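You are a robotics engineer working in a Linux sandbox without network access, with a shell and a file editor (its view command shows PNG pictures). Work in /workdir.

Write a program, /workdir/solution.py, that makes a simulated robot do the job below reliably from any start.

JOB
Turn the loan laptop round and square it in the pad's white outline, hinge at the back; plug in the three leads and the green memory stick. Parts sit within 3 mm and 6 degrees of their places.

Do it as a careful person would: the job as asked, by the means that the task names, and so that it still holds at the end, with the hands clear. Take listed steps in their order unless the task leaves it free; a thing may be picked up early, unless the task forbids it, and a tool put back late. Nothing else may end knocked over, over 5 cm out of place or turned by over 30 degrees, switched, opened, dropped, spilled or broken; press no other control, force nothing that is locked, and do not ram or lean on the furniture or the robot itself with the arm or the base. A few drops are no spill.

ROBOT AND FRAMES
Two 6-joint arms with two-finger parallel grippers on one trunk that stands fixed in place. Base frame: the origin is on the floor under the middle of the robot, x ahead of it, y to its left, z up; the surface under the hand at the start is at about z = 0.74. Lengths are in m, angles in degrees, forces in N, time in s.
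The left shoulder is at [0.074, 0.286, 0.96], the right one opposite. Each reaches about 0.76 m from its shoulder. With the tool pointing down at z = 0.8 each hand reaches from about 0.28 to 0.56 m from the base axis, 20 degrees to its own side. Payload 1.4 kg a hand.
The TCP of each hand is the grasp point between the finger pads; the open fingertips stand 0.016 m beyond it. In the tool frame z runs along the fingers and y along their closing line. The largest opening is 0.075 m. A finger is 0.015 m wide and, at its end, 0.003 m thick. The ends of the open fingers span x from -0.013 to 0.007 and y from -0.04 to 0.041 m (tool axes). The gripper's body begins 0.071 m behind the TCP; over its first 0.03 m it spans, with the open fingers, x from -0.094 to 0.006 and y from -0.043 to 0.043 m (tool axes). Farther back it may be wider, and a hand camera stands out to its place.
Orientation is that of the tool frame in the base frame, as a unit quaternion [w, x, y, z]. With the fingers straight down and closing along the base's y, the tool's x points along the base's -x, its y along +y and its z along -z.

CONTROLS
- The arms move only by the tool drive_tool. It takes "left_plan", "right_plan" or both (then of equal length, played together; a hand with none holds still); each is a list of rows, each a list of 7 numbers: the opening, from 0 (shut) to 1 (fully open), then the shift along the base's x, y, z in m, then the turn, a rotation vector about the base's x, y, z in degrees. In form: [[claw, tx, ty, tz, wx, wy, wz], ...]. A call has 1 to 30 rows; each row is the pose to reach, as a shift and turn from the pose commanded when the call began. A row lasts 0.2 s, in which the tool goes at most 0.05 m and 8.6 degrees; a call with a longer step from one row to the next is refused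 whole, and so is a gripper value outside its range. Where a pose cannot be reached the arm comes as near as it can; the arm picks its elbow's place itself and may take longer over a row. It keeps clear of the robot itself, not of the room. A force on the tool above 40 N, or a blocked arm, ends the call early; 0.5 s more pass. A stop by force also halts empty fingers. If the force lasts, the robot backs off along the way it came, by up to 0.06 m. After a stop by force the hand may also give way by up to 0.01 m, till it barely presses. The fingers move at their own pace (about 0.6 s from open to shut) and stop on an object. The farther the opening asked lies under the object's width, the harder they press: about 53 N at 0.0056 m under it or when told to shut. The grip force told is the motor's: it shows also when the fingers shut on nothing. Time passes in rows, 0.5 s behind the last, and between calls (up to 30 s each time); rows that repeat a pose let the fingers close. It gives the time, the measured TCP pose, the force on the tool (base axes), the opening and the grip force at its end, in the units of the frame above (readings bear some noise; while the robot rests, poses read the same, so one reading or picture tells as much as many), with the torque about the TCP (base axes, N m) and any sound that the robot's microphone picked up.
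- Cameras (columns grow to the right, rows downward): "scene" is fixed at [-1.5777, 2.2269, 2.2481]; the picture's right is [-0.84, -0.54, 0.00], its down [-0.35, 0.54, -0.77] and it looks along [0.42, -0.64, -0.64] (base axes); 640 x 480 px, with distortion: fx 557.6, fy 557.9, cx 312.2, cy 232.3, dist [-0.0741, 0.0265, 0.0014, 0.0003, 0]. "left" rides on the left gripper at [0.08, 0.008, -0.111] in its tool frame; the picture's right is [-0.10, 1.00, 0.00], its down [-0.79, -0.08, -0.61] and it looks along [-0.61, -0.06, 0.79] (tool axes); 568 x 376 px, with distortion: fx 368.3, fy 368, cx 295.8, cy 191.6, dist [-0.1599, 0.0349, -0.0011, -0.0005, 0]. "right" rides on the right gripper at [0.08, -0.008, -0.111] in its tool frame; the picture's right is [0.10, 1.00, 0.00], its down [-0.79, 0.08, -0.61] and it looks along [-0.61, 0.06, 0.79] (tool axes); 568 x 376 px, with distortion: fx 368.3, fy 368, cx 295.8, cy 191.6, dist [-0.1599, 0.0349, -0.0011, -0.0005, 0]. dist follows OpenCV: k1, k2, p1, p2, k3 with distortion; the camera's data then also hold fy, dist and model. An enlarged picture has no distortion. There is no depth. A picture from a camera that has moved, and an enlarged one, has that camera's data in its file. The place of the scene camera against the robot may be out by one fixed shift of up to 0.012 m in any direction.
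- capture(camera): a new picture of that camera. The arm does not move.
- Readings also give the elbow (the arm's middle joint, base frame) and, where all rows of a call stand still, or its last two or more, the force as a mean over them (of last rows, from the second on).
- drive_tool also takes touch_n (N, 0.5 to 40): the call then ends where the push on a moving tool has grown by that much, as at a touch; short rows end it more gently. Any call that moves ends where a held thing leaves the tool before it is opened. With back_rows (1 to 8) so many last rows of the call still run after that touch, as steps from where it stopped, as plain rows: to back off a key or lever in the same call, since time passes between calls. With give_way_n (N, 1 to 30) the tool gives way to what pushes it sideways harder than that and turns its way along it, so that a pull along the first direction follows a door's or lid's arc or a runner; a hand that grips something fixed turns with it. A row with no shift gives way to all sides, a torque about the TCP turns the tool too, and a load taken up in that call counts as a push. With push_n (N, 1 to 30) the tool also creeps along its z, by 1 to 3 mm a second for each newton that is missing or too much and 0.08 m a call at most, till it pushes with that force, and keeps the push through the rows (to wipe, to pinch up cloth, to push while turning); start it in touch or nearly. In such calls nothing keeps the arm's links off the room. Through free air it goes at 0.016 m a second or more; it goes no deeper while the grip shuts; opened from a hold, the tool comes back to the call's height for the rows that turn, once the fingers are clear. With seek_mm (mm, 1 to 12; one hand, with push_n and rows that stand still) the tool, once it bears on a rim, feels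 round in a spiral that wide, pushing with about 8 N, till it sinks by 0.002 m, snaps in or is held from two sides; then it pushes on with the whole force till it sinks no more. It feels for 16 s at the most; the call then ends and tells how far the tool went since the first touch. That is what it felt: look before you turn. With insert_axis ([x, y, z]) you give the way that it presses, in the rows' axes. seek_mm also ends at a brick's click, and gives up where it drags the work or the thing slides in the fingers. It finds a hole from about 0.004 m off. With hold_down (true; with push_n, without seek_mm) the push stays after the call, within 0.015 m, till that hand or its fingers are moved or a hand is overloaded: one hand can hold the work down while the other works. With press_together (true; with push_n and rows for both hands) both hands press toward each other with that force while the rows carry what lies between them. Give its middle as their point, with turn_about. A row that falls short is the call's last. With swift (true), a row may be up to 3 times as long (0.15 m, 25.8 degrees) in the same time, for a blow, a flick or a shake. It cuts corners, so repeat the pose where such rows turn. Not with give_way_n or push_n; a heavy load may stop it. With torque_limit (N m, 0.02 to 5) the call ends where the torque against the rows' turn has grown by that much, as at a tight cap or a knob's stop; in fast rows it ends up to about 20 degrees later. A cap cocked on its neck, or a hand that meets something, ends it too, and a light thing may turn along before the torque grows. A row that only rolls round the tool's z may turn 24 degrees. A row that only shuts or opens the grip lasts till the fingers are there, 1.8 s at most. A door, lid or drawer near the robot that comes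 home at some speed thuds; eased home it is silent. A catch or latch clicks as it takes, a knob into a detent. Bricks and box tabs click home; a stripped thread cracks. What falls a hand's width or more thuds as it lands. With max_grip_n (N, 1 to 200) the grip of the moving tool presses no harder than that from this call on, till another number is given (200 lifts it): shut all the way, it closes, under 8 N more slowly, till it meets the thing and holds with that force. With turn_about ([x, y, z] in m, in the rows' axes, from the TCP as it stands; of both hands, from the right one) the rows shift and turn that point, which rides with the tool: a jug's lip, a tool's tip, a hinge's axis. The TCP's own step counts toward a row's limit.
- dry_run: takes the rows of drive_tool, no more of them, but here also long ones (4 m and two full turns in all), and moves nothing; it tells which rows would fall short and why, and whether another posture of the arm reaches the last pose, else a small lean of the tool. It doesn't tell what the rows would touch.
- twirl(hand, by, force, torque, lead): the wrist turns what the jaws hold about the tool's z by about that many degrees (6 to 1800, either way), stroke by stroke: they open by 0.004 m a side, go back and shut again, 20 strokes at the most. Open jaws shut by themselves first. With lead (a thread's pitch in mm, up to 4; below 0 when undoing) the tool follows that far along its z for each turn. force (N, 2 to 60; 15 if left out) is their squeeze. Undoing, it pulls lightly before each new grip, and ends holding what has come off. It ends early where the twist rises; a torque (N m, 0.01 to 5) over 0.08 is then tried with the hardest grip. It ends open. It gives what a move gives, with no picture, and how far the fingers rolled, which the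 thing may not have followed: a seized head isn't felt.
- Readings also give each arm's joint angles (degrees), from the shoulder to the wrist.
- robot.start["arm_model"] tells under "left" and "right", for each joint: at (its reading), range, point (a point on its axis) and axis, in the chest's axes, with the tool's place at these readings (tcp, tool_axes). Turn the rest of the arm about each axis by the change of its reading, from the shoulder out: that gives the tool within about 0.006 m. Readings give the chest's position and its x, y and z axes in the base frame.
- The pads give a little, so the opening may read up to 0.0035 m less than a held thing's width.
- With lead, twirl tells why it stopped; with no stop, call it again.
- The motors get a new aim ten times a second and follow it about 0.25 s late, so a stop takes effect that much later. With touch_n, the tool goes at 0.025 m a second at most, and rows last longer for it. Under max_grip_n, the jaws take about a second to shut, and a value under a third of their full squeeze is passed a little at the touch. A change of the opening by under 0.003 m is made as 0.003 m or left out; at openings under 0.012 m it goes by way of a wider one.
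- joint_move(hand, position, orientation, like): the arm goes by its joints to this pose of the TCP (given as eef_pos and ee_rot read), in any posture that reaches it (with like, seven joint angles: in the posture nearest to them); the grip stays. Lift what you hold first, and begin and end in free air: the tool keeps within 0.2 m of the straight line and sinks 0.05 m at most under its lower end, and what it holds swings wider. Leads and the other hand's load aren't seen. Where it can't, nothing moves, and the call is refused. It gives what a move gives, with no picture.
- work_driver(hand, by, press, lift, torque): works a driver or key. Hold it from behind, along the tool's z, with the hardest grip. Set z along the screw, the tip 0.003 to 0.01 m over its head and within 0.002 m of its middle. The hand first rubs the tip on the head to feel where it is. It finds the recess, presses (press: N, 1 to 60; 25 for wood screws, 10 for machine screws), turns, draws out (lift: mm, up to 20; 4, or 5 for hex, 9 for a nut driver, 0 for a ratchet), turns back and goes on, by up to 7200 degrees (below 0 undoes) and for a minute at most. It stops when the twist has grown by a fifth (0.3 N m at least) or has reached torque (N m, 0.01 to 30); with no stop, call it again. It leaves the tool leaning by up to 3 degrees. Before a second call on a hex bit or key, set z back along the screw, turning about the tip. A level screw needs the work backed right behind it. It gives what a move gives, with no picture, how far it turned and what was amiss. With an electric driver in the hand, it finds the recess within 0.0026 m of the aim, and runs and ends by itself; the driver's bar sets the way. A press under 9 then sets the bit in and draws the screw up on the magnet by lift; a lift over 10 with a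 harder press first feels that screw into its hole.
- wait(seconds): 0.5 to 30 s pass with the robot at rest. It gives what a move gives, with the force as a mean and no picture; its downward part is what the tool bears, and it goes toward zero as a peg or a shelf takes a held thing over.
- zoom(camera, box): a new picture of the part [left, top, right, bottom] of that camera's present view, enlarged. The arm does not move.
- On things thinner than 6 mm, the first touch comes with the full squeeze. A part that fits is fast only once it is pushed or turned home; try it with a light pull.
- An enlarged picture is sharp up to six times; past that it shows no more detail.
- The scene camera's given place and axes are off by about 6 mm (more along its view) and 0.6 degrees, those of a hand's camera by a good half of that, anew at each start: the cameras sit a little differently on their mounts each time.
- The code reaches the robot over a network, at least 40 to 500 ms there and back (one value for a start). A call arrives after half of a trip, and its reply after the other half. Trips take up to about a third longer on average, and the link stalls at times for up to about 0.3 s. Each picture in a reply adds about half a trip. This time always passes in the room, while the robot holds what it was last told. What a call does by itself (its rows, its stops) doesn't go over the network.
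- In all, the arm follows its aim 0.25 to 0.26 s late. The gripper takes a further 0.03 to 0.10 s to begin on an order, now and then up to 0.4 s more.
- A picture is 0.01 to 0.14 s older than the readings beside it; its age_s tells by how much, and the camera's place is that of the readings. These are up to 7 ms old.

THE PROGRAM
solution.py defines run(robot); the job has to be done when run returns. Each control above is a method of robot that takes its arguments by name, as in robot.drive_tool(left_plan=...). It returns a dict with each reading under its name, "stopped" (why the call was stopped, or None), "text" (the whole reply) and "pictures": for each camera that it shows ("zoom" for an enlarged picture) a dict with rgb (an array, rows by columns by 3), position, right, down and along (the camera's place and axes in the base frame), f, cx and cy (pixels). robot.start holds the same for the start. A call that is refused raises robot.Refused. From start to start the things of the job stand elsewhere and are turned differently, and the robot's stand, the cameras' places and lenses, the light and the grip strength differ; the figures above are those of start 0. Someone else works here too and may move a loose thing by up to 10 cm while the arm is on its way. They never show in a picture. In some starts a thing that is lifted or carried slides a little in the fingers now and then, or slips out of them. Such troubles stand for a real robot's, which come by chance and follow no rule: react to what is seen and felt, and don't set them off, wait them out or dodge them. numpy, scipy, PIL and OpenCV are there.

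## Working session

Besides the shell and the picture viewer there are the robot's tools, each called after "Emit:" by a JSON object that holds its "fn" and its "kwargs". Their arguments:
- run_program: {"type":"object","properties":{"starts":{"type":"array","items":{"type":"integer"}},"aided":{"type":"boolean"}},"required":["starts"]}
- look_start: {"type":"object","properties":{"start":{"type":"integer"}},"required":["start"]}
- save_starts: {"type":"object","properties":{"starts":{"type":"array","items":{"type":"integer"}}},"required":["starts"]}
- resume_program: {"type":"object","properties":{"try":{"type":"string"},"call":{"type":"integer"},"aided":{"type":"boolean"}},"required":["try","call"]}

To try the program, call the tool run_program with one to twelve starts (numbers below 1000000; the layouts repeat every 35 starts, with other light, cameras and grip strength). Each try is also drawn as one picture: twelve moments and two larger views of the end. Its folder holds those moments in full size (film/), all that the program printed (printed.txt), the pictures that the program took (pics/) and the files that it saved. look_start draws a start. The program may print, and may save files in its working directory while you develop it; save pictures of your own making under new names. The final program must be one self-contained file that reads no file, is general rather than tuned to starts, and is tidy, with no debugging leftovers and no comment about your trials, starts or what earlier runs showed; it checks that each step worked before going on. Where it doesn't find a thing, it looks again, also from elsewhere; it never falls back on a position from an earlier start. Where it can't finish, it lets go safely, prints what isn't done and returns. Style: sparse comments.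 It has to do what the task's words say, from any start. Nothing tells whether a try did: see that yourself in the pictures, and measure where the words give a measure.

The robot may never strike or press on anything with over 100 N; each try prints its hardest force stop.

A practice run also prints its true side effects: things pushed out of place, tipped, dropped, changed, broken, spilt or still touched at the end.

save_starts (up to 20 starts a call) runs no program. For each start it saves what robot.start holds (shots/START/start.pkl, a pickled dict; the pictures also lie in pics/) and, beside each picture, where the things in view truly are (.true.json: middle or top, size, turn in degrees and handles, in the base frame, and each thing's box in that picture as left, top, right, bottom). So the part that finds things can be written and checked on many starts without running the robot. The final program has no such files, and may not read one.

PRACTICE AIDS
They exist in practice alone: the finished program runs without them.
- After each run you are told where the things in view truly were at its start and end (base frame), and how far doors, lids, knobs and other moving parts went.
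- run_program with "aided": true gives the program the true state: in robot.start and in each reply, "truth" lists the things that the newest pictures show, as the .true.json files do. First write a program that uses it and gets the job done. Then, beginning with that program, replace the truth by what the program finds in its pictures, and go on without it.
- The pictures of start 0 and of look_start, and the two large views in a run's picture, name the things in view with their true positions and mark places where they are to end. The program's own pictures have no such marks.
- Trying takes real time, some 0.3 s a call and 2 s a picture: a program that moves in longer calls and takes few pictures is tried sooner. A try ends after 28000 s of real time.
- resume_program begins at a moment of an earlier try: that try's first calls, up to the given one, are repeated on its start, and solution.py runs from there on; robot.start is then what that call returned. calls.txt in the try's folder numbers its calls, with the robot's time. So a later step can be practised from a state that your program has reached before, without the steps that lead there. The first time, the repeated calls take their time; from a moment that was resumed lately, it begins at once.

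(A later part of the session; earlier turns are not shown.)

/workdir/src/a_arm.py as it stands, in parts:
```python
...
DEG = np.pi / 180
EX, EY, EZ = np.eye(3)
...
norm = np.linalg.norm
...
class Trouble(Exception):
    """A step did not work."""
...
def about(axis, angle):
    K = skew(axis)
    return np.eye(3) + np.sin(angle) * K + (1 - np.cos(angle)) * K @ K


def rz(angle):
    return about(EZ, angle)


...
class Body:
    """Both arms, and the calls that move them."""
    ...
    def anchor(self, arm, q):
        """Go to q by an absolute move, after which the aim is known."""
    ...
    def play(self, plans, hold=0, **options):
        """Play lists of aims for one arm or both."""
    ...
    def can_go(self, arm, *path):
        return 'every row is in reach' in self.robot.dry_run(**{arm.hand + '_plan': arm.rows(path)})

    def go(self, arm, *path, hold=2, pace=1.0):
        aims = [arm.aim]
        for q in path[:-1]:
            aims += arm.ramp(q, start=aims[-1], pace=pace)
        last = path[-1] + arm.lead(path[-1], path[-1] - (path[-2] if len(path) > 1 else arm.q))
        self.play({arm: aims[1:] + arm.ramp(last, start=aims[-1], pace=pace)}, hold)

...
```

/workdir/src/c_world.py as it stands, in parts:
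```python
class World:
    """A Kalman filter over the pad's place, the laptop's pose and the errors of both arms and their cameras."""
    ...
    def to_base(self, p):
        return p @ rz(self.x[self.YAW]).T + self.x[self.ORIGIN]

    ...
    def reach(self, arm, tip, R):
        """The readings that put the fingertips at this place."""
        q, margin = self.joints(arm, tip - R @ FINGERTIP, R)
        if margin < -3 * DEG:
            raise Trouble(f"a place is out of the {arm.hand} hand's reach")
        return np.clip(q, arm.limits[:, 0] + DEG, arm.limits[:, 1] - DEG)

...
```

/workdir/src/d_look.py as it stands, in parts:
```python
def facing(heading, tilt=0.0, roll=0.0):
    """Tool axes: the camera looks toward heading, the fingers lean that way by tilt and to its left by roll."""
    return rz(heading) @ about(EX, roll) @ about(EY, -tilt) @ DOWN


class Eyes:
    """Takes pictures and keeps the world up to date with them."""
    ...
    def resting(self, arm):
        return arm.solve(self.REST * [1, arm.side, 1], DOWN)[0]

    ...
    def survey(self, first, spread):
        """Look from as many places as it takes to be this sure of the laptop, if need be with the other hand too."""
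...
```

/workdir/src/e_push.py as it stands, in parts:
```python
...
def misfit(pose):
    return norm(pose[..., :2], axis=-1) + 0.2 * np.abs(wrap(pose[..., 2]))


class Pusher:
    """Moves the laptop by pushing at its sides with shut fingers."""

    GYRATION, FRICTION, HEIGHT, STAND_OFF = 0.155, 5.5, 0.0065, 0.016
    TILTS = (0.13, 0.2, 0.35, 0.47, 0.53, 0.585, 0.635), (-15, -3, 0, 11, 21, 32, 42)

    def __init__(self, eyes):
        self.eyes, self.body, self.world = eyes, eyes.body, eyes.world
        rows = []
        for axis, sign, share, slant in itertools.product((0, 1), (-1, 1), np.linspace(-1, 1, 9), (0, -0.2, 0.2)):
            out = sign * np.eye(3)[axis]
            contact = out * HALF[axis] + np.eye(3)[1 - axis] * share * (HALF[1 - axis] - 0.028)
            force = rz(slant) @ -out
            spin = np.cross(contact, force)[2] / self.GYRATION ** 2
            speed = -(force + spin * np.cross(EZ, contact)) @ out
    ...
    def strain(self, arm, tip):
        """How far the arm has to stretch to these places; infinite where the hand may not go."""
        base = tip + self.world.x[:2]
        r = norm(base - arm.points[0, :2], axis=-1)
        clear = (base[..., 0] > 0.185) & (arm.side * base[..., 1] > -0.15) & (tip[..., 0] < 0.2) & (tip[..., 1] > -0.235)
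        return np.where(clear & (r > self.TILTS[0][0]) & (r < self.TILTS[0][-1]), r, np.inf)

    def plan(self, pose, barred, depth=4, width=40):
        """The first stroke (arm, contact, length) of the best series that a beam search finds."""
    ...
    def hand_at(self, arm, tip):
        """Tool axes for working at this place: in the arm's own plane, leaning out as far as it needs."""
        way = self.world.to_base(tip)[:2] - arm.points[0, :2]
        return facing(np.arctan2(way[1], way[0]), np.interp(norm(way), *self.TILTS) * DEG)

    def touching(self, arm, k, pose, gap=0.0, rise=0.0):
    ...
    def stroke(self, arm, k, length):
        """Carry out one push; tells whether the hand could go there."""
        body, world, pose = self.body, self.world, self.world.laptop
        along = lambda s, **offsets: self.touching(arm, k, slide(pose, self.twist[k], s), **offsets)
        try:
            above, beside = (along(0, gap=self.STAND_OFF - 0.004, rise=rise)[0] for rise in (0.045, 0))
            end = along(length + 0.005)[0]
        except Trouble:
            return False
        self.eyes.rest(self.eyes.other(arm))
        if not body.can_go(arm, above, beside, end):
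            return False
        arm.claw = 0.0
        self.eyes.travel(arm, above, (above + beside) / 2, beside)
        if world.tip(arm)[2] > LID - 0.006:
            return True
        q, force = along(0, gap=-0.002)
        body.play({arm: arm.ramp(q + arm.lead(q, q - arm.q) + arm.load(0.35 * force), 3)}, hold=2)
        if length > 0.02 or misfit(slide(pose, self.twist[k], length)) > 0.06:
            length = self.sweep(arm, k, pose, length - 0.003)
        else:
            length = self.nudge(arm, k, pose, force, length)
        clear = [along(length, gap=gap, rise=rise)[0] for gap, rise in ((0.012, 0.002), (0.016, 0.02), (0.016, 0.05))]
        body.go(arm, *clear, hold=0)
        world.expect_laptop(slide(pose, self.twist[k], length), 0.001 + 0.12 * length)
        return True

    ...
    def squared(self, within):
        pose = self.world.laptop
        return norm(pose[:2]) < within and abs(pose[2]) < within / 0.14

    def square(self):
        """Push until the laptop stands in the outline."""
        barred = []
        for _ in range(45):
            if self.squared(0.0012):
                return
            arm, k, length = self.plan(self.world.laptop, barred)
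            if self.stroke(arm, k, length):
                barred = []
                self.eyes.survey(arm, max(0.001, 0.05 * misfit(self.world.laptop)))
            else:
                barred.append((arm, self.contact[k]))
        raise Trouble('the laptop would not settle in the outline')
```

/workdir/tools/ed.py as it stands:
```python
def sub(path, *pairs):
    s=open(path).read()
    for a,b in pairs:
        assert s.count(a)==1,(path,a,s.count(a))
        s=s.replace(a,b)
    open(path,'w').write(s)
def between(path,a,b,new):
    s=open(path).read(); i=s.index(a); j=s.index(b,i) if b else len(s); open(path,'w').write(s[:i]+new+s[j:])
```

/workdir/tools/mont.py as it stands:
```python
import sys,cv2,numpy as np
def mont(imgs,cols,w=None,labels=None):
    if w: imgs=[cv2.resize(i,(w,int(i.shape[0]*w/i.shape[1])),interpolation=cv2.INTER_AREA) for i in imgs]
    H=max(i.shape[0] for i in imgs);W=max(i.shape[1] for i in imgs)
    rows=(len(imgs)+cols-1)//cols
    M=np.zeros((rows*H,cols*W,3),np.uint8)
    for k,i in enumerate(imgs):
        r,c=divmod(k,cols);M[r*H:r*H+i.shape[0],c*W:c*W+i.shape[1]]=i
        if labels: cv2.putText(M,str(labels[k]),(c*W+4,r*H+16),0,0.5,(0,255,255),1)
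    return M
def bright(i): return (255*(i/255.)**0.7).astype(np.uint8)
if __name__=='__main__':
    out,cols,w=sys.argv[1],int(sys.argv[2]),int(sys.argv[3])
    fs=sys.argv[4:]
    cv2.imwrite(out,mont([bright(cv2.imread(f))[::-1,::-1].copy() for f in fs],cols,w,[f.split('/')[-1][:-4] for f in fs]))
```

```bash
cd /workdir && cat src/f_plug.py; cat mk build sh; ls runs | tail -20; df -h /workdir | tail -1
```

```text
def yaw_of(R):
    return np.arctan2(-R[0, 1], R[1, 1])


class Grip:
    """A way to take a part: by its sides, or by its ends if it only has to be shifted."""

    def __init__(self, part, tilt, roll=0, by_ends=False):
        self.part, self.tilt, self.roll, self.by_ends = part, tilt * DEG, roll * DEG, by_ends
        self.width = 2 * part.half[1] + part.nose if by_ends else 2 * part.half[0]
        self.opening = self.width + (0.02 if by_ends else 0.022)
        self.drawback = (8 + 0.05 * abs(tilt + 25) if by_ends else 0.15 * abs(tilt - 30) + 0.7 * abs(roll)) * DEG

    @classmethod
    def choices(cls, part):
        yield from (cls(part, tilt, roll) for tilt in (14, 22, 30, 38) for roll in range(-28, 29, 7))
        if not part.corded:
            yield from (cls(part, tilt, by_ends=True) for tilt in (-45, -35, -25, -10, 10, 30))

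    def at(self, pose):
        """Where the fingertips go, and the tool's axes, for a part that lies at this pose."""
        part, yaw, sin = self.part, yaw_of(pose[1]), np.sin(self.tilt)
        if self.by_ends:
            spot = [0.005 * sin - 0.004 * np.cos(self.tilt), part.nose / 2, 0.006 * max(-sin, 0)]
        else:
            spot = [0, part.half[1] - 0.02 - 0.003 * (not part.corded), self.width / 2 * abs(np.sin(self.roll))]
        return pose[0] + rz(yaw) @ spot - part.half[2] * EZ, facing(yaw + np.pi / 2 * (not self.by_ends), self.tilt, self.roll)

    def at_port(self, world, arm):
        """The turn about its own axis (only a round plug may have one) at which the part goes in, and the ease of it."""
        rated = []
        for twist in np.arange(0, 21 if self.part.round else 1, 4) * DEG:
            R = about(EY, -twist) @ facing(np.pi / 2, self.tilt)
            margin = world.joints(arm, self.part.port - [0, 0.02, 0.005] - R @ FINGERTIP, R)[1]
            rated.append((min(margin, 32 * DEG) - twist, twist))
        return max(rated)[::-1]


class Fetcher:
    """Finds the parts and handles them with the right hand."""

    HOVER = 0.035
    DESK = np.array([[x, y, 0] for x in np.arange(-0.27, 0.28, 0.02) for y in np.arange(-0.47, -0.18, 0.02)])

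    def __init__(self, eyes):
        self.eyes, self.body, self.world, self.arm = eyes, eyes.body, eyes.world, eyes.body.right
        self.source = self.grip = None

    def fetch(self, part):
        """Search the desk beside the ports, the likeliest place first, and take the part."""
        odds = (1 + (norm(self.DESK - part.whereabouts, axis=1) / 0.07) ** 2) ** -2
        for _ in range(8):
            view, shown = self.eyes.look_over(self.DESK, odds)
            odds = odds * (1 - 0.85 * shown)
            for pose in part.find(view, self.DESK.mean(0), 0.26)[:3]:
                loose = norm(pose[0] - part.seat(self.world.laptop)[0]) > 0.008
                if loose and norm(self.DESK - pose[0], axis=1).min() < 0.025 and self.pick(part, pose):
                    return
        raise Trouble(f'the {part.name} could not be found and picked up')

    def pick(self, part, pose):
        """Take the part from about this pose, shifting it first if it lies awkwardly; tells whether the hand has it."""
        for _ in range(4):
            pose = self.hover(part, pose)
            if pose is None:
                break
            part.whereabouts = pose[0]
            if self.take(part, pose):
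                if not self.grip.by_ends:
                    self.gauge(part)
                    return True
                pose = self.lay(part, part.lying(part.port[0] + 0.008, -0.285, 0))
        return False

    def lift(self, R):
        """The way up from a part that keeps it midway between the fingers."""
        return self.HOVER * unit(EZ - R[2, 1] * R[:, 1])

    def choose_grip(self, part, pose):
        """The handiest grip that the arm can reach, or None."""
        world, arm, rated = self.world, self.arm, []
        for grip in Grip.choices(part):
            spot, R = grip.at(pose)
            path, margins = zip(*(world.joints(arm, spot + shift - R @ FINGERTIP, R)
                                  for shift in (self.lift(R), [-0.01, 0, -0.008])))
            later = 32 * DEG if grip.by_ends else grip.at_port(world, arm)[1]
            if min(margins) > 3 * DEG:
                rated.append((min(*margins, 25 * DEG) + 0.6 * later - grip.drawback, grip, path))
        rated.sort(key=lambda item: -item[0])
        return next((grip for _, grip, path in rated if self.body.can_go(arm, *path)), None)

    def hover(self, part, pose):
        """Bring the open hand over the part; gives its pose as seen from there, or None."""
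        arm = self.arm
        for _ in range(4):
            self.grip = self.choose_grip(part, pose)
            if self.grip is None:
                break
            spot, R = self.grip.at(pose)
            arm.claw = self.grip.opening / OPENING
            self.eyes.travel(arm, self.world.reach(arm, spot + self.lift(R), R), floor=0.045)
            view = self.eyes.look(arm)
            found = part.find(view, pose[0], 0.12, pose)
            if not found:
                break
            before, pose = pose, min(found, key=lambda other: norm(other[0] - pose[0]))
            if norm(pose[0] - before[0]) < 0.012 and norm(rvec(pose[1] @ before[1].T)) < 10 * DEG:
                return part.fit(self.eyes.close_up(view, pose[0], 0.04), pose, part.LYING, (0.002, 0.001, 0.0006))[0]
        return None

    def creep(self, q, force=np.zeros(3)):
        """One short move toward q, with the lead that friction and this force need."""
        arm, way = self.arm, q - self.arm.q
        self.body.play({arm: arm.ramp(q + arm.lead(q, way) + arm.load(force, q))}, hold=2)
        if not force.any():
            arm.learn(q, way)

    def take(self, part, pose):
        """Go down to the desk and shut the fingers; tells whether they have the part between them."""
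        body, world, arm = self.body, self.world, self.arm
        spot, R = self.grip.at(pose)
        arm.extra[:] = 0
        body.go(arm, world.reach(arm, spot + 0.018 * EZ, R))
        for height in (0.01, 0.003):
            self.creep(world.reach(arm, spot + (height + 0.011 * abs(np.sin(self.grip.roll))) * EZ, R))
        self.creep(world.reach(arm, spot, R), -2.5 * EZ)
        if self.grip.roll:
            body.grip(arm, self.grip.width + 0.007)
            self.creep(world.reach(arm, spot, R), -3.5 * EZ)
        body.grip(arm, 0)
        if abs(arm.gap - self.grip.width + 0.0008) > (0.0035 if self.grip.by_ends else 0.0015):
            self.let_go(part)
            return False
        p, R = compose(inverse(world.tool(arm)), pose)
        self.source, part.grasp = pose, (p * [1, self.grip.by_ends, 1], R)
        return True

    def gauge(self, part):
        """Work out how the part sits in the fingers, while they and it still touch the desk."""
        world, arm, desk = self.world, self.arm, 0 if on_pad(self.source[0]) else TABLE
        view, cant = self.look(part), abs(world.tool(arm)[1][2, 1])
        world.update(lambda: world.tip(arm)[2] - desk - cant * (arm.gap / 2 + 0.003), 0.0007 + 0.002 * cant)
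        world.place_camera(view)
        p, R = world.tool(arm)
        across = R[:, 1] * np.sign(part.grasp[1][1, 0])
        ahead = unit(np.cross(EZ, across))
        axes = np.column_stack([across, ahead, np.cross(across, ahead)])
        height = desk + part.fillet + np.abs(axes[2]) @ (part.half - part.fillet)
        part.grasp = compose(inverse((p, R)), (np.r_[self.held(part)[0][:2], height], axes))
        sigma = np.array([0.0001, 0.0025, 0.0004 + 0.002 * cant, 0.5 * DEG, 0.1 * DEG, 0.1 * DEG])
        self.source = self.fit_held(part, view, sigma, 0.0025)[0]
        part.grasp = compose(inverse(world.tool(arm)), self.source)

    def follow_slide(self, part, view):
        """Gauge the part anew if the picture shows that it has sunk in the fingers."""
        sigma, tip = np.array([0.0001, 0.002, 0.003, 4 * DEG, 0.1 * DEG, 0.1 * DEG]), (part.half[1] + part.nose) * EY
        pose, share = self.fit_held(part, view, sigma, 0.005, 0.0025)
        p, R = compose(inverse(self.held(part)), pose)
        if share > 0.75 and (p + R @ tip)[2] < -0.0013:
            part.grasp = compose(part.grasp, (p, R))

    def held(self, part):
        return compose(self.world.tool(self.arm), part.grasp)

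    def holding(self, part, pose):
        """Joint angles that bring the held part to this pose."""
        p, R = compose(pose, inverse(part.grasp))
        return self.world.reach(self.arm, p + R @ FINGERTIP, R)

    def look(self, part):
        part.pose = self.held(part)
        return self.eyes.look(self.arm)

    def fit_held(self, part, view, sigma, *reaches):
        """The pose of the part in the fingers as an enlarged picture shows it, and the share of its outline found."""
        zoom = self.eyes.close_up(view, self.held(part)[0], 0.028)
        return part.fit(zoom, self.held(part), sigma, (*reaches, 0.001, 0.0006), True)

    def carry(self, part, *poses):
        """Lift the held part just clear of the others and take it through these poses."""
        p, R = self.held(part)
        self.body.go(self.arm, *(self.holding(part, pose) for pose in ((np.r_[p[:2], 0.03], R), *poses)))
        self.check_hold(part)

    def check_hold(self, part):
        if self.arm.gap < self.grip.width - 0.004:
            part.whereabouts = self.held(part)[0]
            raise Trouble(f'the {part.name} slipped out of the fingers')

    def lay(self, part, pose):
        """Put the held part down at this pose, and give that back."""
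        self.carry(part, (pose[0] + 0.022 * EZ, pose[1]), (pose[0] + 0.008 * EZ, pose[1]))
        self.creep(self.holding(part, pose), -1.5 * EZ)
        self.let_go(part)
        return pose

    def let_go(self, part):
        body, world, arm = self.body, self.world, self.arm
        body.play({arm: [arm.q]}, hold=1)
        body.grip(arm, self.grip.opening)
        part.pose = part.grasp = None
        p, R = world.tool(arm)
        body.go(arm, *(world.joints(arm, p + rise * EZ, R)[0] for rise in (0.02, 0.04)))


class Plugger:
    """Pushes the parts into their ports with the right hand while the left one backs the laptop."""

    FORCES = (4, 6, 9, 12, 15, 18, 21, 24, 27)
    FLEX, PARTLY_IN = 0.0003, 0.0035

    def __init__(self, pusher):
        self.pusher, self.eyes, self.body, self.world = pusher, pusher.eyes, pusher.body, pusher.world
        self.fetcher, self.arm, self.helper = Fetcher(self.eyes), self.body.right, self.body.left
        self.braced = None

    def plug(self, part):
        self.brace(part)
        self.fetcher.fetch(part)
        part.twist = self.fetcher.grip.at_port(self.world, self.arm)[0]
        self.fetcher.carry(part, self.before_port(part, [0, -0.035, 0.02]))
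        self.insert(part)
        self.fetcher.let_go(part)
        self.unbrace()
        part.home = True
        if not self.seen_home(part, self.eyes.look(self.arm)):
            self.inspect([part])

    def check_laptop(self):
        if not self.pusher.squared(0.004):
            raise Trouble('the laptop has moved')

    def brace(self, part):
        """Set the left fingers against the laptop's far side, in line with the port."""
        body, world, arm = self.body, self.world, self.helper

        def fingers(gap, rise):
            edge = from_laptop(world.laptop, np.array([part.port[0], HALF[1], 0.007]))
            R = about(EX, 12 * DEG) @ self.pusher.hand_at(arm, edge)
            return world.reach(arm, edge + ((FINGER @ R.T @ -EY).max() + gap) * EY + rise * EZ, R)

        if world.tool(self.arm)[0][1] > -OUTLINE[1]:
            self.eyes.rest(self.arm)
        arm.claw = 0.0
        self.eyes.travel(arm, fingers(0.014, 0.045), floor=0.05)
        body.anchor(arm, fingers(0.014, 0.045))
        self.eyes.look(arm)
        self.check_laptop()
        self.braced = arm.q.copy()
        body.go(arm, fingers(0.013, 0.022), fingers(0.012, 0))
        if world.tip(arm)[2] > LID - 0.008:
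            raise Trouble('the left fingers found no room behind the laptop')
        touch = fingers(0, 0)
        body.play({arm: arm.ramp(touch + arm.lead(touch, touch - arm.q) + arm.load(-2 * EY), 4)}, hold=2)
        self.braced = arm.q.copy()

    def unbrace(self):
        if self.braced is not None:
            p, R = self.world.tool(self.helper)
            self.braced = None
            self.body.go(self.helper, *(self.world.joints(self.helper, p + way, R)[0]
                                        for way in ([0, 0.012, 0], [0, 0.015, 0.05])), hold=0)

    def before_port(self, part, offset):
        """The part's pose when its nose's tip is at this offset from the port."""
        p, R = part.seat(self.world.laptop)
        return p + rz(self.world.laptop[2]) @ (offset - part.nose * EY), R

    def nose(self, part):
        """The offset of the held part's nose from its port."""
        p, R = self.fetcher.held(part)
        return to_laptop(self.world.laptop, p + R[:, 1] * (part.half[1] + part.nose)) - part.port

    def slope(self, part):
        """How steeply the camera looks down on the port. The part's place is least sure along that line."""
        way = to_laptop(self.world.laptop, self.eyes.last[self.arm].p) - part.port
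        return way[2] / way[1]

    def presenting(self, part, aside, depth):
        """Joint angles with the nose at this depth on the line of sight that passes the port so far aside."""
        offset = [aside[0], depth, aside[1] + self.slope(part) * min(depth, 0.002)]
        return self.fetcher.holding(part, self.before_port(part, offset))

    def bearing(self, part):
        """How far aside of the port the nose's line of sight passes."""
        x, y, z = self.nose(part)
        return np.array([x, z - self.slope(part) * min(y, 0.002)])

    def insert(self, part):
        """Feel for the port, each time at the likeliest place that is left, until the part snaps in."""
        grid = np.stack(np.meshgrid(*[np.linspace(-0.005, 0.005, 41)] * 2), -1)
        odds = (1 + (norm(grid, axis=-1) / 0.0012) ** 2) ** -2
        for attempt in range(6):
            aside = grid.reshape(-1, 2)[cv2.GaussianBlur(odds, (0, 0), 3).argmax()]
            self.line_up(part, aside)
            tried = self.press(part, aside, thorough=attempt % 3 == 2)
            for _ in range(2):
                if not self.body.snapped and self.nose(part)[1] > self.PARTLY_IN:
                    self.press(part, self.bearing(part), thorough=True)
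            if self.body.snapped:
                return
            odds *= 1 - 0.85 * np.exp(-0.5 * (norm(grid - tried, axis=-1) / 0.001) ** 2)
            self.draw_back(part)
        raise Trouble(f'the {part.name} would not go in')

    def draw_back(self, part):
        offset = self.nose(part) * [1, 0, 1] - 0.015 * EY
        self.body.go(self.arm, self.fetcher.holding(part, self.before_port(part, offset)))

    def line_up(self, part, aside):
        """Look at the port, then bring the nose up to it."""
        fetcher = self.fetcher
        self.arm.extra *= 0.5
        self.body.go(self.arm, fetcher.holding(part, self.before_port(part, [0, -0.028, 0.003])))
        fetcher.check_hold(part)
        fetcher.follow_slide(part, fetcher.look(part))
        self.check_laptop()
        for depth in (-0.022, -0.017, -0.013, -0.01, -0.007):
            fetcher.creep(self.presenting(part, aside, depth))
        fetcher.look(part)
        self.body.snapped = False
        for step in range(12):
            depth, astray = self.nose(part)[1], norm(self.bearing(part) - aside) > 0.0012 and step < 5
            if depth > 0.0005:
                break
            fetcher.creep(self.presenting(part, aside, depth + (0.0007 if astray and depth > -0.006 else 0.0025)))

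    def press(self, part, aside, thorough):
        """Push harder and harder until the part snaps in or proves to bear on the rim; gives where it first bore."""
        ahead = lambda: self.presenting(part, aside, self.nose(part)[1] + 0.001)
        for _ in range(5):
            q, way = ahead(), ahead() - self.arm.q
            self.squeeze(q, part, 2)
            if norm(self.bearing(part) - aside) < 0.001 or self.nose(part)[1] > self.PARTLY_IN:
                break
            self.arm.learn(q, way)
        tried, start = self.bearing(part), self.nose(part)[1]
        for force in self.FORCES:
            self.squeeze(ahead(), part, force)
            depth = self.nose(part)[1] - self.FLEX * force
            stuck = force >= 12 and depth < min(start + 0.0005, 0.0045) and not thorough
            astray = norm(self.bearing(part) - aside) > 0.0045 and depth < start + 0.002
            if self.body.snapped or stuck or astray:
                break
        self.squeeze(self.arm.q, part, 0, rows=5)
        self.world.expect_laptop(self.world.laptop, 0.001)
        return tried

    def squeeze(self, q, part, force, rows=3):
        """Push the part toward q with this force, and the laptop back with nearly as much."""
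        arm, helper, inward = self.arm, self.helper, rz(self.world.laptop[2])[:, 1]
        counter = max(force - 2.0, 1.5) * (-inward - 0.4 * EZ)
        self.body.play({arm: arm.ramp(q + arm.lead(q, q - arm.q) + arm.load(force * inward, q, part.grasp[0]), rows),
                        helper: helper.ramp(self.braced + helper.load(counter, self.braced, FINGERTIP - 0.017 * EZ), rows)},
                       hold=2)

    def seen_home(self, part, view):
        """Whether this picture shows the part in its port."""
        seat = part.seat(self.world.laptop)
        if not view.inside(view.free, view.project(seat[0])):
            return False
        sigma = np.array([0.002, 0.004, 0.0005, DEG, DEG, 3 * DEG])
        pose, share = part.fit(self.eyes.close_up(view, seat[0], 0.035), seat, sigma, (0.004, 0.002, 0.001, 0.0006))
        return share > 0.4 and norm(pose[0] - seat[0]) < 0.003

    def inspect(self, parts):
        """Look from above whether these parts are in their ports; one that is twice seen not to be has to go in again."""
        doubts = {part: 0 for part in parts}
        for _ in range(5):
            if doubts:
                seats = np.array([part.seat(self.world.laptop)[0] for part in doubts])
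                view, shown = self.eyes.look_over(seats, np.ones(len(seats)))
                for part, clear in zip(list(doubts), shown):
                    doubts[part] += clear
                    if self.seen_home(part, view):
                        del doubts[part]
                    elif doubts[part] > 1:
                        part.home, part.whereabouts = False, part.port
                        raise Trouble(f'the {part.name} is not in its port')

    def free_hands(self):
        """Put down what the hand holds, and take the fingers from the laptop."""
        fetcher = self.fetcher
        try:
            for part in self.world.parts:
                if part.grasp and self.arm.gap > 0.005:
                    if self.nose(part)[1] > -0.012:
                        self.draw_back(part)
                    fetcher.lay(part, fetcher.source)
        finally:
            for part in self.world.parts:
                if part.grasp:
                    fetcher.let_go(part)
            self.unbrace()
#!/bin/bash
cd /workdir; ./build src/z_main.py tools/dbg.py tools/full.py "$@"
#!/bin/bash
cd /workdir; cat src/[a-x]_*.py "$@" > solution.py; python3 -m py_compile solution.py
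#!/bin/bash
# sh RUN [from] [count]
f=$(ls /workdir/runs/$1/trace.txt 2>/dev/null || ls /workdir/runs/$1/printed.txt)
sed 's/array(//g; s/\])/]/g; s/  */ /g' $f | grep -v "^SNAP" | grep -v "${4:- look }" | tail -n +${2:-1} | head -${3:-60} | cut -c1-170
029_start68
029_start69
030_start117
030_start130
030_start131
030_start43
030_start49
030_start63
030_start68
030_start70
030_start77
030_start82
030_start95
030_start96
031_start131
031_start43
031_start68
031_start77
031_start82
031_start96
/dev/vda        252G  4.0G   78G   5% /
```

```bash
cd /workdir && cp -r src /tmp/src_w8 && ./sh 031_start96 1 90 'False' ; cat tools/lib.py | head -40
```

```text
7 look left 1 1 0 lap [ 1.8 175.9] 51.4 true ([ 1., 174.], 52.0)
10 look right 1 1 0 lap [ 1.6 175.3] 51.4 true ([ 1., 174.], 52.0)
16 stroke left 29 130.0 True
19 look left 0 0 0 lap [-37.1 126.7] 28.7 true ([-37., 129.], 29.0)
22 look left 1 1 0 lap [-36.8 128.8] 29.4 true ([-37., 129.], 29.0)
27 stroke left 105 156.0 True
30 look left 1 1 0 lap [-7.8 24.6] 5.1 true ([-8., 24.], 5.0)
35 stroke left 105 34.8 True
38 look left 1 1 0 lap [-6.8 -1.3] -0.0 true ([-7., -1.], 0.0)
41 look left 1 1 0 lap [-6.7 -0.8] 0.1 true ([-7., -1.], 0.0)
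53 stroke right 55 1.1 True
56 look right 1 1 0 lap [-7.1 -0. ] 0.0 true ([-7., -1.], 0.0)
59 look right 1 1 0 lap [-6.4 -0.3] -0.0 true ([-7., -1.], 0.0)
77 stroke left 39 1.0 True
80 look left 0 1 0 lap [-8.3 -0.3] -0.0 true ([-9., -1.], 0.0)
83 look left 1 1 0 lap [-8.4 -0.6] 0.1 true ([-9., -1.], 0.0)
86 look left 1 1 0 lap [-8.2 -0.8] 0.1 true ([-9., -1.], 0.0)
98 stroke right 64 3.9 True
101 look right 1 1 0 lap [-7.1 7.2] 0.6 true ([-8., 7.], 1.0)
104 look right 1 1 0 lap [-7.1 7.1] 0.7 true ([-8., 7.], 1.0)
115 stroke left 99 7.6 True
118 look left 1 1 0 lap [-5.8 -1.1] -0.5 true ([-6., -1.], 0.0)
121 look left 1 1 0 lap [-5.6 -1.1] -0.6 true ([-6., -1.], 0.0)
137 stroke right 70 1.2 True
140 look right 1 1 0 lap [-5.3 0.8] -0.2 true ([-6., 1.], 0.0)
154 stroke left 82 0.9 True
157 look left 1 1 0 lap [-4.9 0.7] 0.1 true ([-6., -0.], 0.0)
174 stroke left 95 0.8 True
177 look left 1 1 0 lap [-4.4 -0.8] -0.2 true ([-5., -1.], 0.0)
177 TROUBLE
181 look right 1 1 0 lap [-4.5 -0.6] -0.2 true ([-5., -1.], 0.0)
198 stroke right 73 0.8 True
201 look right 1 1 0 lap [-4.2 1.2] 0.2 true ([-5., 1.], 0.0)
218 stroke left 105 1.5 True
221 look left 1 1 0 lap [-4. -0.6] -0.1 true ([-5., -1.], 0.0)
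234 stroke right 73 0.7 True
237 look right 1 1 0 lap [-4.4 -0.2] -0.1 true ([-5., -1.], 0.0)
240 look right 1 1 0 lap [-4. -0.5] -0.2 true ([-5., -1.], 0.0)
266 stroke right 79 0.7 True
269 look right 1 1 0 lap [-3.9 2.4] 0.7 true ([-4., 2.], 1.0)
272 look right 1 1 0 lap [-3.8 2.1] 0.7 true ([-4., 2.], 1.0)
286 stroke left 105 2.1 True
289 look left 1 1 0 lap [-3.3 -0.3] 0.2 true ([-4., -0.], 0.0)
293 TROUBLE
297 look right 1 1 0 lap [-3.3 -0.1] 0.1 true ([-4., -0.], 0.0)
318 stroke left 29 0.6 True
321 look left 1 1 0 lap [-3.9 -0.1] -0.3 true ([-5., -0.], 0.0)
324 look left 1 1 0 lap [-4.2 -0.4] -0.3 true ([-5., -0.], 0.0)
347 stroke right 66 0.8 True
350 look right 1 1 0 lap [-4.3 0.2] -0.3 true ([-5., -0.], 0.0)
372 stroke left 51 1.6 True
375 look left 1 1 0 lap [-7.1 -0.4] 0.5 true ([-8., -0.], 1.0)
378 look left 1 1 0 lap [-7.1 -0.4] 0.6 true ([-8., -0.], 1.0)
381 TROUBLE
384 look right 1 1 0 lap [-7.2 -0.3] 0.5 true ([-8., -0.], 1.0)
403 stroke left 105 1.3 True
406 look left 1 1 0 lap [-6.9 -1.1] 0.4 true ([-8., -1.], 1.0)
423 stroke right 64 1.3 True
426 look right 1 1 0 lap [-6.8 5.6] 0.8 true ([-7., 6.], 1.0)
429 look right 1 1 0 lap [-6.4 5.6] 0.8 true ([-7., 6.], 1.0)
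441 stroke left 102 6.8 True
444 look left 1 1 0 lap [-6.6 -0.8] -0.2 true ([-7., -0.], 0.0)
462 stroke right 73 1.1 True
465 look right 1 1 0 lap [-6.5 0.6] 0.1 true ([-7., -0.], 0.0)
468 look right 1 1 0 lap [-6.3 0.5] 0.2 true ([-7., -0.], 0.0)
485 stroke left 105 1.0 True
488 look left 1 1 0 lap [-5.9 0.2] 0.1 true ([-7., -0.], 0.0)
501 TROUBLE
504 look right 1 1 0 lap [-5.9 0.2] 0.1 true ([-7., -0.], 0.0)
524 stroke left 34 0.9 True
527 look left 1 1 0 lap [-7.7 0. ] -0.3 true ([-8., -0.], 0.0)
546 stroke right 79 1.3 True
549 look right 1 1 0 lap [-7.6 0.7] 0.0 true ([-8., 1.], 0.0)
565 stroke left 92 1.2 True
568 look left 1 1 0 lap [-7.1 0.1] -0.0 true ([-8., -0.], 0.0)
591 stroke left 89 1.1 True
594 look left 1 1 0 lap [-6.5 -1. ] -0.0 true ([-7., -1.], 0.0)
597 look left 1 1 0 lap [-6.6 -1.2] -0.1 true ([-7., -1.], 0.0)
604 TROUBLE
607 look right 1 1 0 lap [-6.5 -1.2] -0.1 true ([-7., -1.], 0.0)
621 stroke right 67 1.1 True
624 look right 1 1 0 lap [-6.5 0. ] -0.0 true ([-7., -0.], 0.0)
627 look right 1 1 0 lap [-6.3 -0.2] -0.0 true ([-7., -0.], 0.0)
645 stroke left 42 1.0 True
648 look left 1 1 0 lap [-10.5 -0.8] 0.2 true ([-11., -0.], 1.0)
659 stroke left 92 5.1 True
662 look left 1 1 0 lap [-9.3 -6. ] 0.3 true ([-10., -6.], 1.0)
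673 stroke right 61 9.8 True
676 look right 1 1 0 lap [-7.3 6.1] 0.7 true ([-8., 6.], 1.0)
679 look right 1 1 0 lap [-7.1 6. ] 0.8 true ([-8., 6.], 1.0)
import glob,pickle,time,sys,json
for f in sorted(glob.glob('/workdir/src/[a-x]_*.py')): exec(compile(open(f).read(),f,'exec'))
from mont import mont,bright
np.set_printoptions(precision=1,suppress=True,linewidth=200)
class Fake:
    def __init__(s,start): s.start=start
def load_start(s): return Fake(pickle.load(open(f'/workdir/shots/{s}/start.pkl','rb')))
ORG={0:(.42,.145),3:(.42,.045),7:(.47,.245),10:(.37,.045),12:(.52,.045),15:(.47,.045),25:(.52,.145),26:(.32,.145),32:(.47,.195)}
for ks,o in(((1,2,5,9,14,30),(.37,.195)),((4,18,22,31),(.37,.145)),((6,8,24),(.37,.245)),((11,19),(.47,.095)),((13,27,29),(.47,.145)),((16,23),(.37,.095)),((17,33),(.42,.195)),((20,34),(.42,.145)),((21,28),(.42,.245))):
    for k in ks: ORG[k]=o
def truelap(T,s=None):
    T={t['name']:t for t in T}; L=T['loan laptop']; l=T['loan laptop lid']
    h=np.array(l['pivot'])-np.array(L['centre']); a=np.degrees(np.arctan2(h[1],h[0]))
    y=L['yaw']+90; y=y+180*np.round((a-y)/180); o=(0,0) if s is None else ORG[s%35]
    return np.array([L['centre'][0]-o[0],L['centre'][1]-o[1],wrap(np.radians(y))])
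def show(v,lap,z=1,rot=True):
    im=bright(v.rgb[:,:,::-1]); im[~v.free]=im[~v.free]//4*3
    im=cv2.resize(im,None,fx=z,fy=z,interpolation=cv2.INTER_CUBIC)
    P,hit,n,found,due,kind,group=match_marks(v,lap,3)
    W=P if lap is None else np.where(kind[:,None]>LINE,from_laptop(lap,P),P); uv=v.project(W); good=found&(np.abs(((uv-hit)*n).sum(1))<1.5)
    for u,g in zip(uv,good): cv2.circle(im,tuple(np.round(((u+0.5)*z-0.5)*16).astype(int)),14,(0,255,0) if g else (0,0,255),-1,cv2.LINE_AA,4)
    return im[::-1,::-1].copy() if rot else im
def replay(run,observe=True):
    log=pickle.load(open(glob.glob(f'/workdir/runs/{run}*')[0]+'/log.pkl','rb')); b=Body(Fake(log[0][2])); w=World(b); whole={}; n0=0
    if log[0][1]:
        s=pickle.load(open(log[0][1],'rb')); n=len(s['x']); w.x[:n]=s['x']; w.P[:n,:n]=s['P']; w.found=True; b.take(s['reply']); n0=s['n']
        for a,(aim,claw,seen) in zip(b.arms,s['arms']): a.aim,a.claw,w.seen_at[a]=aim,claw,seen
    for i,(name,kw,r) in enumerate(log[1:],n0+1):
        if 'left_joint angles' in r: b.take(r)
        v=None
        if name in('capture','zoom'):
            a=b.left if kw['camera']=='left' else b.right; o=b.right if a is b.left else b.left
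            if name=='capture':
                v=whole[a]=View(r['pictures'][a.hand],a); v.sound=v.placed=None; observe and w.observe(v,o)
            else: v=View(r['pictures']['zoom'],a,whole[a]); w.place_camera(v)
        yield i,name,kw,r,v,b,w
NAMES=('black power plug','yellow network plug','white screen plug','green memory stick')
def draw_part(im,v,part,pose,z=1,col=(0,0,255),o=(0,0)):
    p,R=pose; P=part.silhouette((v.p-p)@R)[0]; P=np.vstack([P,[0,part.half[1]+part.nose,0]])
    for u in v.project(p+P@R.T): cv2.circle(im,tuple(np.round(((u-o+0.5)*z-0.5)*16).astype(int)),14,col,-1,cv2.LINE_AA,4)
```

```bash
cd /workdir && grep -n "LID\b" src/b_view.py | head -3; cat > /tmp/exp.py <<'E'
def run(robot):
    b = Body(robot); w = World(b); e = Eyes(b, w); pu = Pusher(e)
    for arm in (b.right, b.left):
        b.anchor(arm, e.resting(arm)); arm.claw = 0.0
    b.play({arm: [arm.aim] for arm in b.arms}, hold=3)
    w.x[:3] = 0, 0, 0.741
    out = open('map.txt', 'w')
    for arm, ys in ((b.left, (0.0, 0.07, 0.14, 0.21, 0.28)), (b.right, (-0.1, 0.0, 0.07, 0.14))):
        for y in ys:
            for x in (0.17, 0.185, 0.2):
                tip = np.array([x, y, 0.0065]); s = ''
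                for lean in (0, 10, 20):
                    for turn in (0, 45, -45):
                        R = about(EY, lean * DEG) @ pu.hand_at(arm, tip) @ rz(turn * DEG)
                        try:
                            q = [w.reach(arm, tip + h * EZ, R) for h in (0.05, 0)]
                            s += 'Y' if b.can_go(arm, *q) else '.'
                        except Trouble:
                            s += 'x'
                    s += ' '
                print(arm.hand, y, x, s, file=out, flush=True)
E
./build /tmp/exp.py
```

```text
6:LID, FEET, FILLET = 0.0265, 0.0028, 0.004
200:LABEL_EDGE = frame((-0.09, -0.14), (-0.06, -0.07), 0.003, 0.005) + np.array([LID * EZ, 0 * EZ, 0 * EZ])[:, None]
201:HINGE_EDGE = edge((0.1046, -0.115, LID - 0.0012), (0.1046, 0.115, LID - 0.0012), EX, 0.007)
```

Emit:
{"fn": "run_program", "kwargs": {"starts": [96], "aided": true}}

```text
start 96: the program ran to its end; ended at 25 s after 246 calls; force stops 0; side effects: none; picture: runs/032_start96/film.png
truly, at the start (base frame, m): loan laptop middle [0.321, 0.319, 0.751], turned -38.0 degrees; black power plug middle [0.415, -0.174, 0.746], turned 5.0 degrees; yellow network plug middle [0.337, -0.189, 0.746], turned -5.0 degrees; white screen plug middle [0.282, -0.135, 0.745], turned -8.0 degrees; green memory stick middle [0.253, -0.204, 0.745], turned 6.0 degrees; white screen lead middle [0.433, -0.29, 0.743]; yellow network lead middle [0.479, -0.27, 0.743]; black power lead middle [0.526, -0.218, 0.743]; loan laptop lid middle [0.32, 0.319, 0.764], turned to -0.0 degrees (shut 0.0, open 110.0)
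truly, at the end (base frame, m): loan laptop middle [0.321, 0.319, 0.751], turned -38.0 degrees; black power plug middle [0.415, -0.174, 0.746], turned 5.0 degrees; yellow network plug middle [0.337, -0.189, 0.746], turned -5.0 degrees; white screen plug middle [0.282, -0.135, 0.745], turned -8.0 degrees; green memory stick middle [0.253, -0.204, 0.745], turned 6.0 degrees; loan laptop lid middle [0.32, 0.319, 0.764], turned to -0.0 degrees (shut 0.0, open 110.0); white screen lead middle [0.433, -0.29, 0.743]; yellow network lead middle [0.479, -0.27, 0.743]; black power lead middle [0.526, -0.218, 0.743]
truly, parts that move: loan laptop lid turns from 0 (shut) to 110 (open) degrees: -0 at the start, -0 to -0 on the way, -0 at the end
```

```bash
cd /workdir && cat runs/032*/map.txt
```

```text
left 0.0 0.17 ... ..Y Y.Y 
left 0.0 0.185 ..Y Y.Y Y.Y 
left 0.0 0.2 Y.Y Y.Y YYY 
left 0.07 0.17 ... ..Y Y.Y 
left 0.07 0.185 ... Y.Y Y.Y 
left 0.07 0.2 Y.Y Y.Y YYY 
left 0.14 0.17 ... ... Y.Y 
left 0.14 0.185 ... Y.Y YYY 
left 0.14 0.2 Y.Y YYY YYY 
left 0.21 0.17 ... Y.Y YYY 
left 0.21 0.185 Y.. YYY YYY 
left 0.21 0.2 YYY YYY YYY 
left 0.28 0.17 ... YYY YYY 
left 0.28 0.185 YYY YYY YYY 
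left 0.28 0.2 YYY YYY YYY 
right -0.1 0.17 ... .Y. YY. 
right -0.1 0.185 ... YY. YY. 
right -0.1 0.2 YY. YY. YYY 
right 0.0 0.17 ... .Y. YY. 
right 0.0 0.185 .Y. YY. YY. 
right 0.0 0.2 YY. YY. YYY 
right 0.07 0.17 ... .Y. YY. 
right 0.07 0.185 .Y. YY. YY. 
right 0.07 0.2 YY. YY. YYY 
right 0.14 0.17 ... ... .Y. 
right 0.14 0.185 ... .Y. YY. 
right 0.14 0.2 .Y. YY. YY. 
```

```bash
cd /workdir && cat > /tmp/e.py <<'E'
from ed import *
sub('src/e_push.py',
("""        \"\"\"Tool axes for working at this place: in the arm's own plane, leaning out as far as it needs.\"\"\"
        way = self.world.to_base(tip)[:2] - arm.points[0, :2]
        return facing(np.arctan2(way[1], way[0]), np.interp(norm(way), *self.TILTS) * DEG)
""","""        \"\"\"Tool axes for working at this place: in the arm's own plane, leaning as its reach and the trunk demand.\"\"\"
        base = self.world.to_base(tip)
        way = base[:2] - arm.points[0, :2]
        R = facing(np.arctan2(way[1], way[0]), np.interp(norm(way), *self.TILTS) * DEG)
        return about(EY, max(np.interp(base[0], *self.LEANS) * DEG + np.arcsin(R[0, 2]), 0)) @ R
"""),
("""(-15, -3, 0, 11, 21, 32, 42)
""","""(-15, -3, 0, 11, 21, 32, 42)
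    LEANS = (0.175, 0.22, 0.28), (31, 0, -45)
"""),
("(base[..., 0] > 0.185)","(base[..., 0] > 0.175)"),
("""        try:
            above, beside = (along(0, gap=self.STAND_OFF - 0.004, rise=rise)[0] for rise in (0.045, 0))
            end = along(length + 0.005)[0]
""","""        retreat = lambda s: [along(s, gap=gap, rise=rise)[0] for gap, rise in ((0.012, 0.002), (0.016, 0.02), (0.016, 0.05))]
        try:
            above, beside = (along(0, gap=0.012, rise=rise)[0] for rise in (0.045, 0))
            later = along(length + 0.005)[0], *retreat(0.8 * length)
"""),
("body.can_go(arm, above, beside, end)","body.can_go(arm, above, beside, *later)"),
("""        clear = [along(length, gap=gap, rise=rise)[0] for gap, rise in ((0.012, 0.002), (0.016, 0.02), (0.016, 0.05))]
        body.go(arm, *clear, hold=0)
""","""        body.go(arm, *retreat(length), hold=0)
"""),
("""    def square(self):
        \"\"\"Push until the laptop stands in the outline.\"\"\"
        barred = []
        for _ in range(45):
            if self.squared(0.0012):
                return
            arm, k, length = self.plan(self.world.laptop, barred)
            if self.stroke(arm, k, length):
                barred = []
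                self.eyes.survey(arm, max(0.001, 0.05 * misfit(self.world.laptop)))
            else:
                barred.append((arm, self.contact[k]))
        raise""","""    def push(self):
        \"\"\"Make the best stroke that a hand can reach; gives that hand's arm.\"\"\"
        barred = []
        for _ in range(20):
            arm, k, length = self.plan(self.world.laptop, barred)
            if self.stroke(arm, k, length):
                return arm
            barred.append((arm, self.contact[k]))
        raise Trouble('no side of the laptop is in reach')

    def square(self):
        \"\"\"Push until the laptop stands in the outline.\"\"\"
        for _ in range(35):
            if self.squared(0.0012):
                return
            self.eyes.survey(self.push(), max(0.001, 0.05 * misfit(self.world.laptop)))
        raise"""))
E
./py /tmp/e.py && ./mk
```

```text
(no output)
```

Emit:
{"fn": "run_program", "kwargs": {"starts": [96,131,61,166], "aided": true}}

```text
start 96: the program ran to its end; ended at 110 s after 84 calls; force stops 1, the hardest at 40 N; side effects: none; picture: runs/033_start96/film.png
truly, at the start (base frame, m): loan laptop middle [0.321, 0.319, 0.751], turned -38.0 degrees; black power plug middle [0.415, -0.174, 0.746], turned 5.0 degrees; yellow network plug middle [0.337, -0.189, 0.746], turned -5.0 degrees; white screen plug middle [0.282, -0.135, 0.745], turned -8.0 degrees; green memory stick middle [0.253, -0.204, 0.745], turned 6.0 degrees; white screen lead middle [0.433, -0.29, 0.743]; yellow network lead middle [0.479, -0.27, 0.743]; black power lead middle [0.526, -0.218, 0.743]; loan laptop lid middle [0.32, 0.319, 0.764], turned to -0.0 degrees (shut 0.0, open 110.0)
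truly, at the end (base frame, m): loan laptop middle [0.313, 0.148, 0.751], turned -88.0 degrees; black power plug middle [0.415, -0.174, 0.746], turned 5.0 degrees; yellow network plug middle [0.337, -0.189, 0.746], turned -5.0 degrees; white screen plug middle [0.282, -0.135, 0.745], turned -8.0 degrees; green memory stick middle [0.253, -0.204, 0.745], turned 6.0 degrees; loan laptop lid middle [0.311, 0.148, 0.764], turned to -0.0 degrees (shut 0.0, open 110.0); white screen lead middle [0.433, -0.29, 0.743]; yellow network lead middle [0.479, -0.27, 0.743]; black power lead middle [0.526, -0.218, 0.743]
truly, parts that move: loan laptop lid turns from 0 (shut) to 110 (open) degrees: -0 at the start, -0 to -0 on the way, -0 at the end
Trouble: a move ended early: stopped in row 18 (left hand): the force on the tool passed its limit at 40 N (the readings are from after the stop); the commanded pose is now the measured one
Trouble: a move ended early: left hand out of reach, approached as far as the arm can
Trouble: a move ended early: left hand out of reach, approached as far as the arm can
Trouble: a move ended early: left hand out of reach, approached as far as the arm can
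Trouble: a move ended early: left hand out of reach, approached as far as the arm can
Trouble: a move ended early: left hand out of reach, approached as far as the arm can
Trouble: a move ended early: left hand out of reach, approached as far as the arm can
Trouble: a move ended early: left hand out of reach, approached as far as the arm can
Trouble: a move ended early: left hand out of reach, approached as far as the arm can
Trouble: a move ended early: left hand out of reach, approached as far as the arm can
Trouble: a move ended early: left hand out of reach, approached as far as the arm can
Trouble: a move ended early: left hand out of reach, approached as far as the arm can
Trouble: a move ended early: left hand out of reach, approached as far as the arm can
Trouble: a move ended early: left hand out of reach, approached as far as the arm can
Trouble: a move ended early: left hand out of reach, approached as far as the arm can
Trouble: a move ended early: left hand out of reach, approached as far as the arm can
Trouble: a move ended early: left hand out of reach, approached as far as the arm can
Trouble: a move ended early: left hand out of reach, approached as far as the arm can
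Trouble: a move ended early: left hand out of reach, approached as far as the arm can
Trouble: a move ended early: left hand out of reach, approached as far as the arm can
Trouble: a move ended early: left hand out of reach, approached as far as the arm can
Not done: the laptop is not square in the outline.
Not done: the black power lead is not plugged in.
Not done: the yellow network lead is not plugged in.
Not done: the white screen lead is not plugged in.
Not done: the green memory stick is not plugged in.
END lap [-7.1  3.5] 2.0 true (array([-7.,  3.]), 2.0) [0, 0, 0, 0] 110 s 84 calls  strokes 3 picks 0 scans 0

start 131: the program ran to its end; ended at 648 s after 480 calls; force stops 0; side effects: none; picture: runs/033_start131/film.png
truly, at the start (base frame, m): loan laptop middle [0.321, 0.319, 0.751], turned -38.0 degrees; black power plug middle [0.415, -0.174, 0.746], turned 5.0 degrees; yellow network plug middle [0.337, -0.189, 0.746], turned -5.0 degrees; white screen plug middle [0.282, -0.135, 0.745], turned -8.0 degrees; green memory stick middle [0.253, -0.204, 0.745], turned 6.0 degrees; white screen lead middle [0.433, -0.29, 0.743]; yellow network lead middle [0.479, -0.27, 0.743]; black power lead middle [0.526, -0.218, 0.743]; loan laptop lid middle [0.32, 0.319, 0.764], turned to -0.0 degrees (shut 0.0, open 110.0)
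truly, at the end (base frame, m): loan laptop middle [0.319, 0.145, 0.751], turned -89.0 degrees; black power plug middle [0.404, -0.031, 0.752], turned 4.0 degrees; yellow network plug middle [0.351, -0.03, 0.752], turned 1.0 degrees; white screen plug middle [0.299, -0.034, 0.752], turned 1.0 degrees; green memory stick middle [0.247, -0.036, 0.751], turned 1.0 degrees; white screen lead middle [0.439, -0.231, 0.744]; loan laptop lid middle [0.318, 0.145, 0.764], turned to -0.0 degrees (shut 0.0, open 110.0); yellow network lead middle [0.48, -0.182, 0.744]; black power lead middle [0.521, -0.135, 0.745]
truly, parts that move: loan laptop lid turns from 0 (shut) to 110 (open) degrees: -0 at the start, -0 to -0 on the way, -0 at the end
END lap [ 0.5 -0.4] 0.4 true (array([-1., -0.]), 1.0) [1, 1, 1, 1] 648 s 480 calls b12+ y12- y12+ w12+ g21- g15+ strokes 18 picks 4 scans 5

start 61: the program ran to its end; ended at 440 s after 285 calls; force stops 0; side effects: none; picture: runs/033_start61/film.png
truly, at the start (base frame, m): loan laptop middle [0.321, 0.319, 0.751], turned -38.0 degrees; black power plug middle [0.415, -0.174, 0.746], turned 5.0 degrees; yellow network plug middle [0.337, -0.189, 0.746], turned -5.0 degrees; white screen plug middle [0.282, -0.135, 0.745], turned -8.0 degrees; green memory stick middle [0.253, -0.204, 0.745], turned 6.0 degrees; loan laptop lid middle [0.32, 0.319, 0.764], turned to -0.0 degrees (shut 0.0, open 110.0); white screen lead middle [0.433, -0.29, 0.743]; yellow network lead middle [0.479, -0.27, 0.743]; black power lead middle [0.526, -0.218, 0.743]; loan desk leaflet middle [0.678, 0.288, 0.873], turned -91.0 degrees
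truly, at the end (base frame, m): loan laptop middle [0.319, 0.145, 0.751], turned -90.0 degrees; black power plug middle [0.403, -0.031, 0.752], turned 3.0 degrees; white screen plug middle [0.298, -0.033, 0.752], turned 0.0 degrees; green memory stick middle [0.246, -0.034, 0.751], turned 0.0 degrees; white screen lead middle [0.439, -0.23, 0.743]; loan laptop lid middle [0.318, 0.145, 0.764], turned to -0.0 degrees (shut 0.0, open 110.0); yellow network lead middle [0.48, -0.18, 0.744]
truly, parts that move: loan laptop lid turns from 0 (shut) to 110 (open) degrees: -0 at the start, -0 to -0 on the way, -0 at the end
END lap [-0.6  1. ] 0.3 true (array([-1., -0.]), 0.0) [1, 1, 1, 1] 440 s 285 calls b18+ y15+ w9+ g12+ strokes 5 picks 4 scans 6

start 166: the program ran to its end; ended at 492 s after 374 calls; force stops 0; side effects: none; picture: runs/033_start166/film.png
truly, at the start (base frame, m): loan laptop middle [0.321, 0.32, 0.751], turned -38.0 degrees; black power plug middle [0.415, -0.174, 0.746], turned 5.0 degrees; yellow network plug middle [0.338, -0.189, 0.746], turned -5.0 degrees; white screen plug middle [0.282, -0.135, 0.745], turned -8.0 degrees; green memory stick middle [0.253, -0.203, 0.745], turned 6.0 degrees; loan laptop lid middle [0.32, 0.319, 0.764], turned to -0.0 degrees (shut 0.0, open 110.0); white screen lead middle [0.433, -0.29, 0.743]; yellow network lead middle [0.479, -0.27, 0.743]; black power lead middle [0.526, -0.218, 0.743]
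truly, at the end (base frame, m): loan laptop middle [0.321, 0.145, 0.751], turned -90.0 degrees; black power plug middle [0.404, -0.033, 0.752], turned 3.0 degrees; yellow network plug middle [0.351, -0.03, 0.752], turned 0.0 degrees; white screen plug middle [0.299, -0.034, 0.752], turned 0.0 degrees; green memory stick middle [0.247, -0.035, 0.752], turned 0.0 degrees; white screen lead middle [0.439, -0.23, 0.743]; loan laptop lid middle [0.32, 0.145, 0.764], turned to -0.0 degrees (shut 0.0, open 110.0); yellow network lead middle [0.479, -0.181, 0.744]; black power lead middle [0.521, -0.136, 0.745]
truly, parts that move: loan laptop lid turns from 0 (shut) to 110 (open) degrees: -0 at the start, -0 to -0 on the way, -0 at the end
END lap [ 1.1 -0.7] -0.1 true (array([ 1., -0.]), 0.0) [1, 1, 1, 1] 492 s 374 calls b15+ y12+ w9+ g12- g12- g9+ strokes 6 picks 4 scans 5
```

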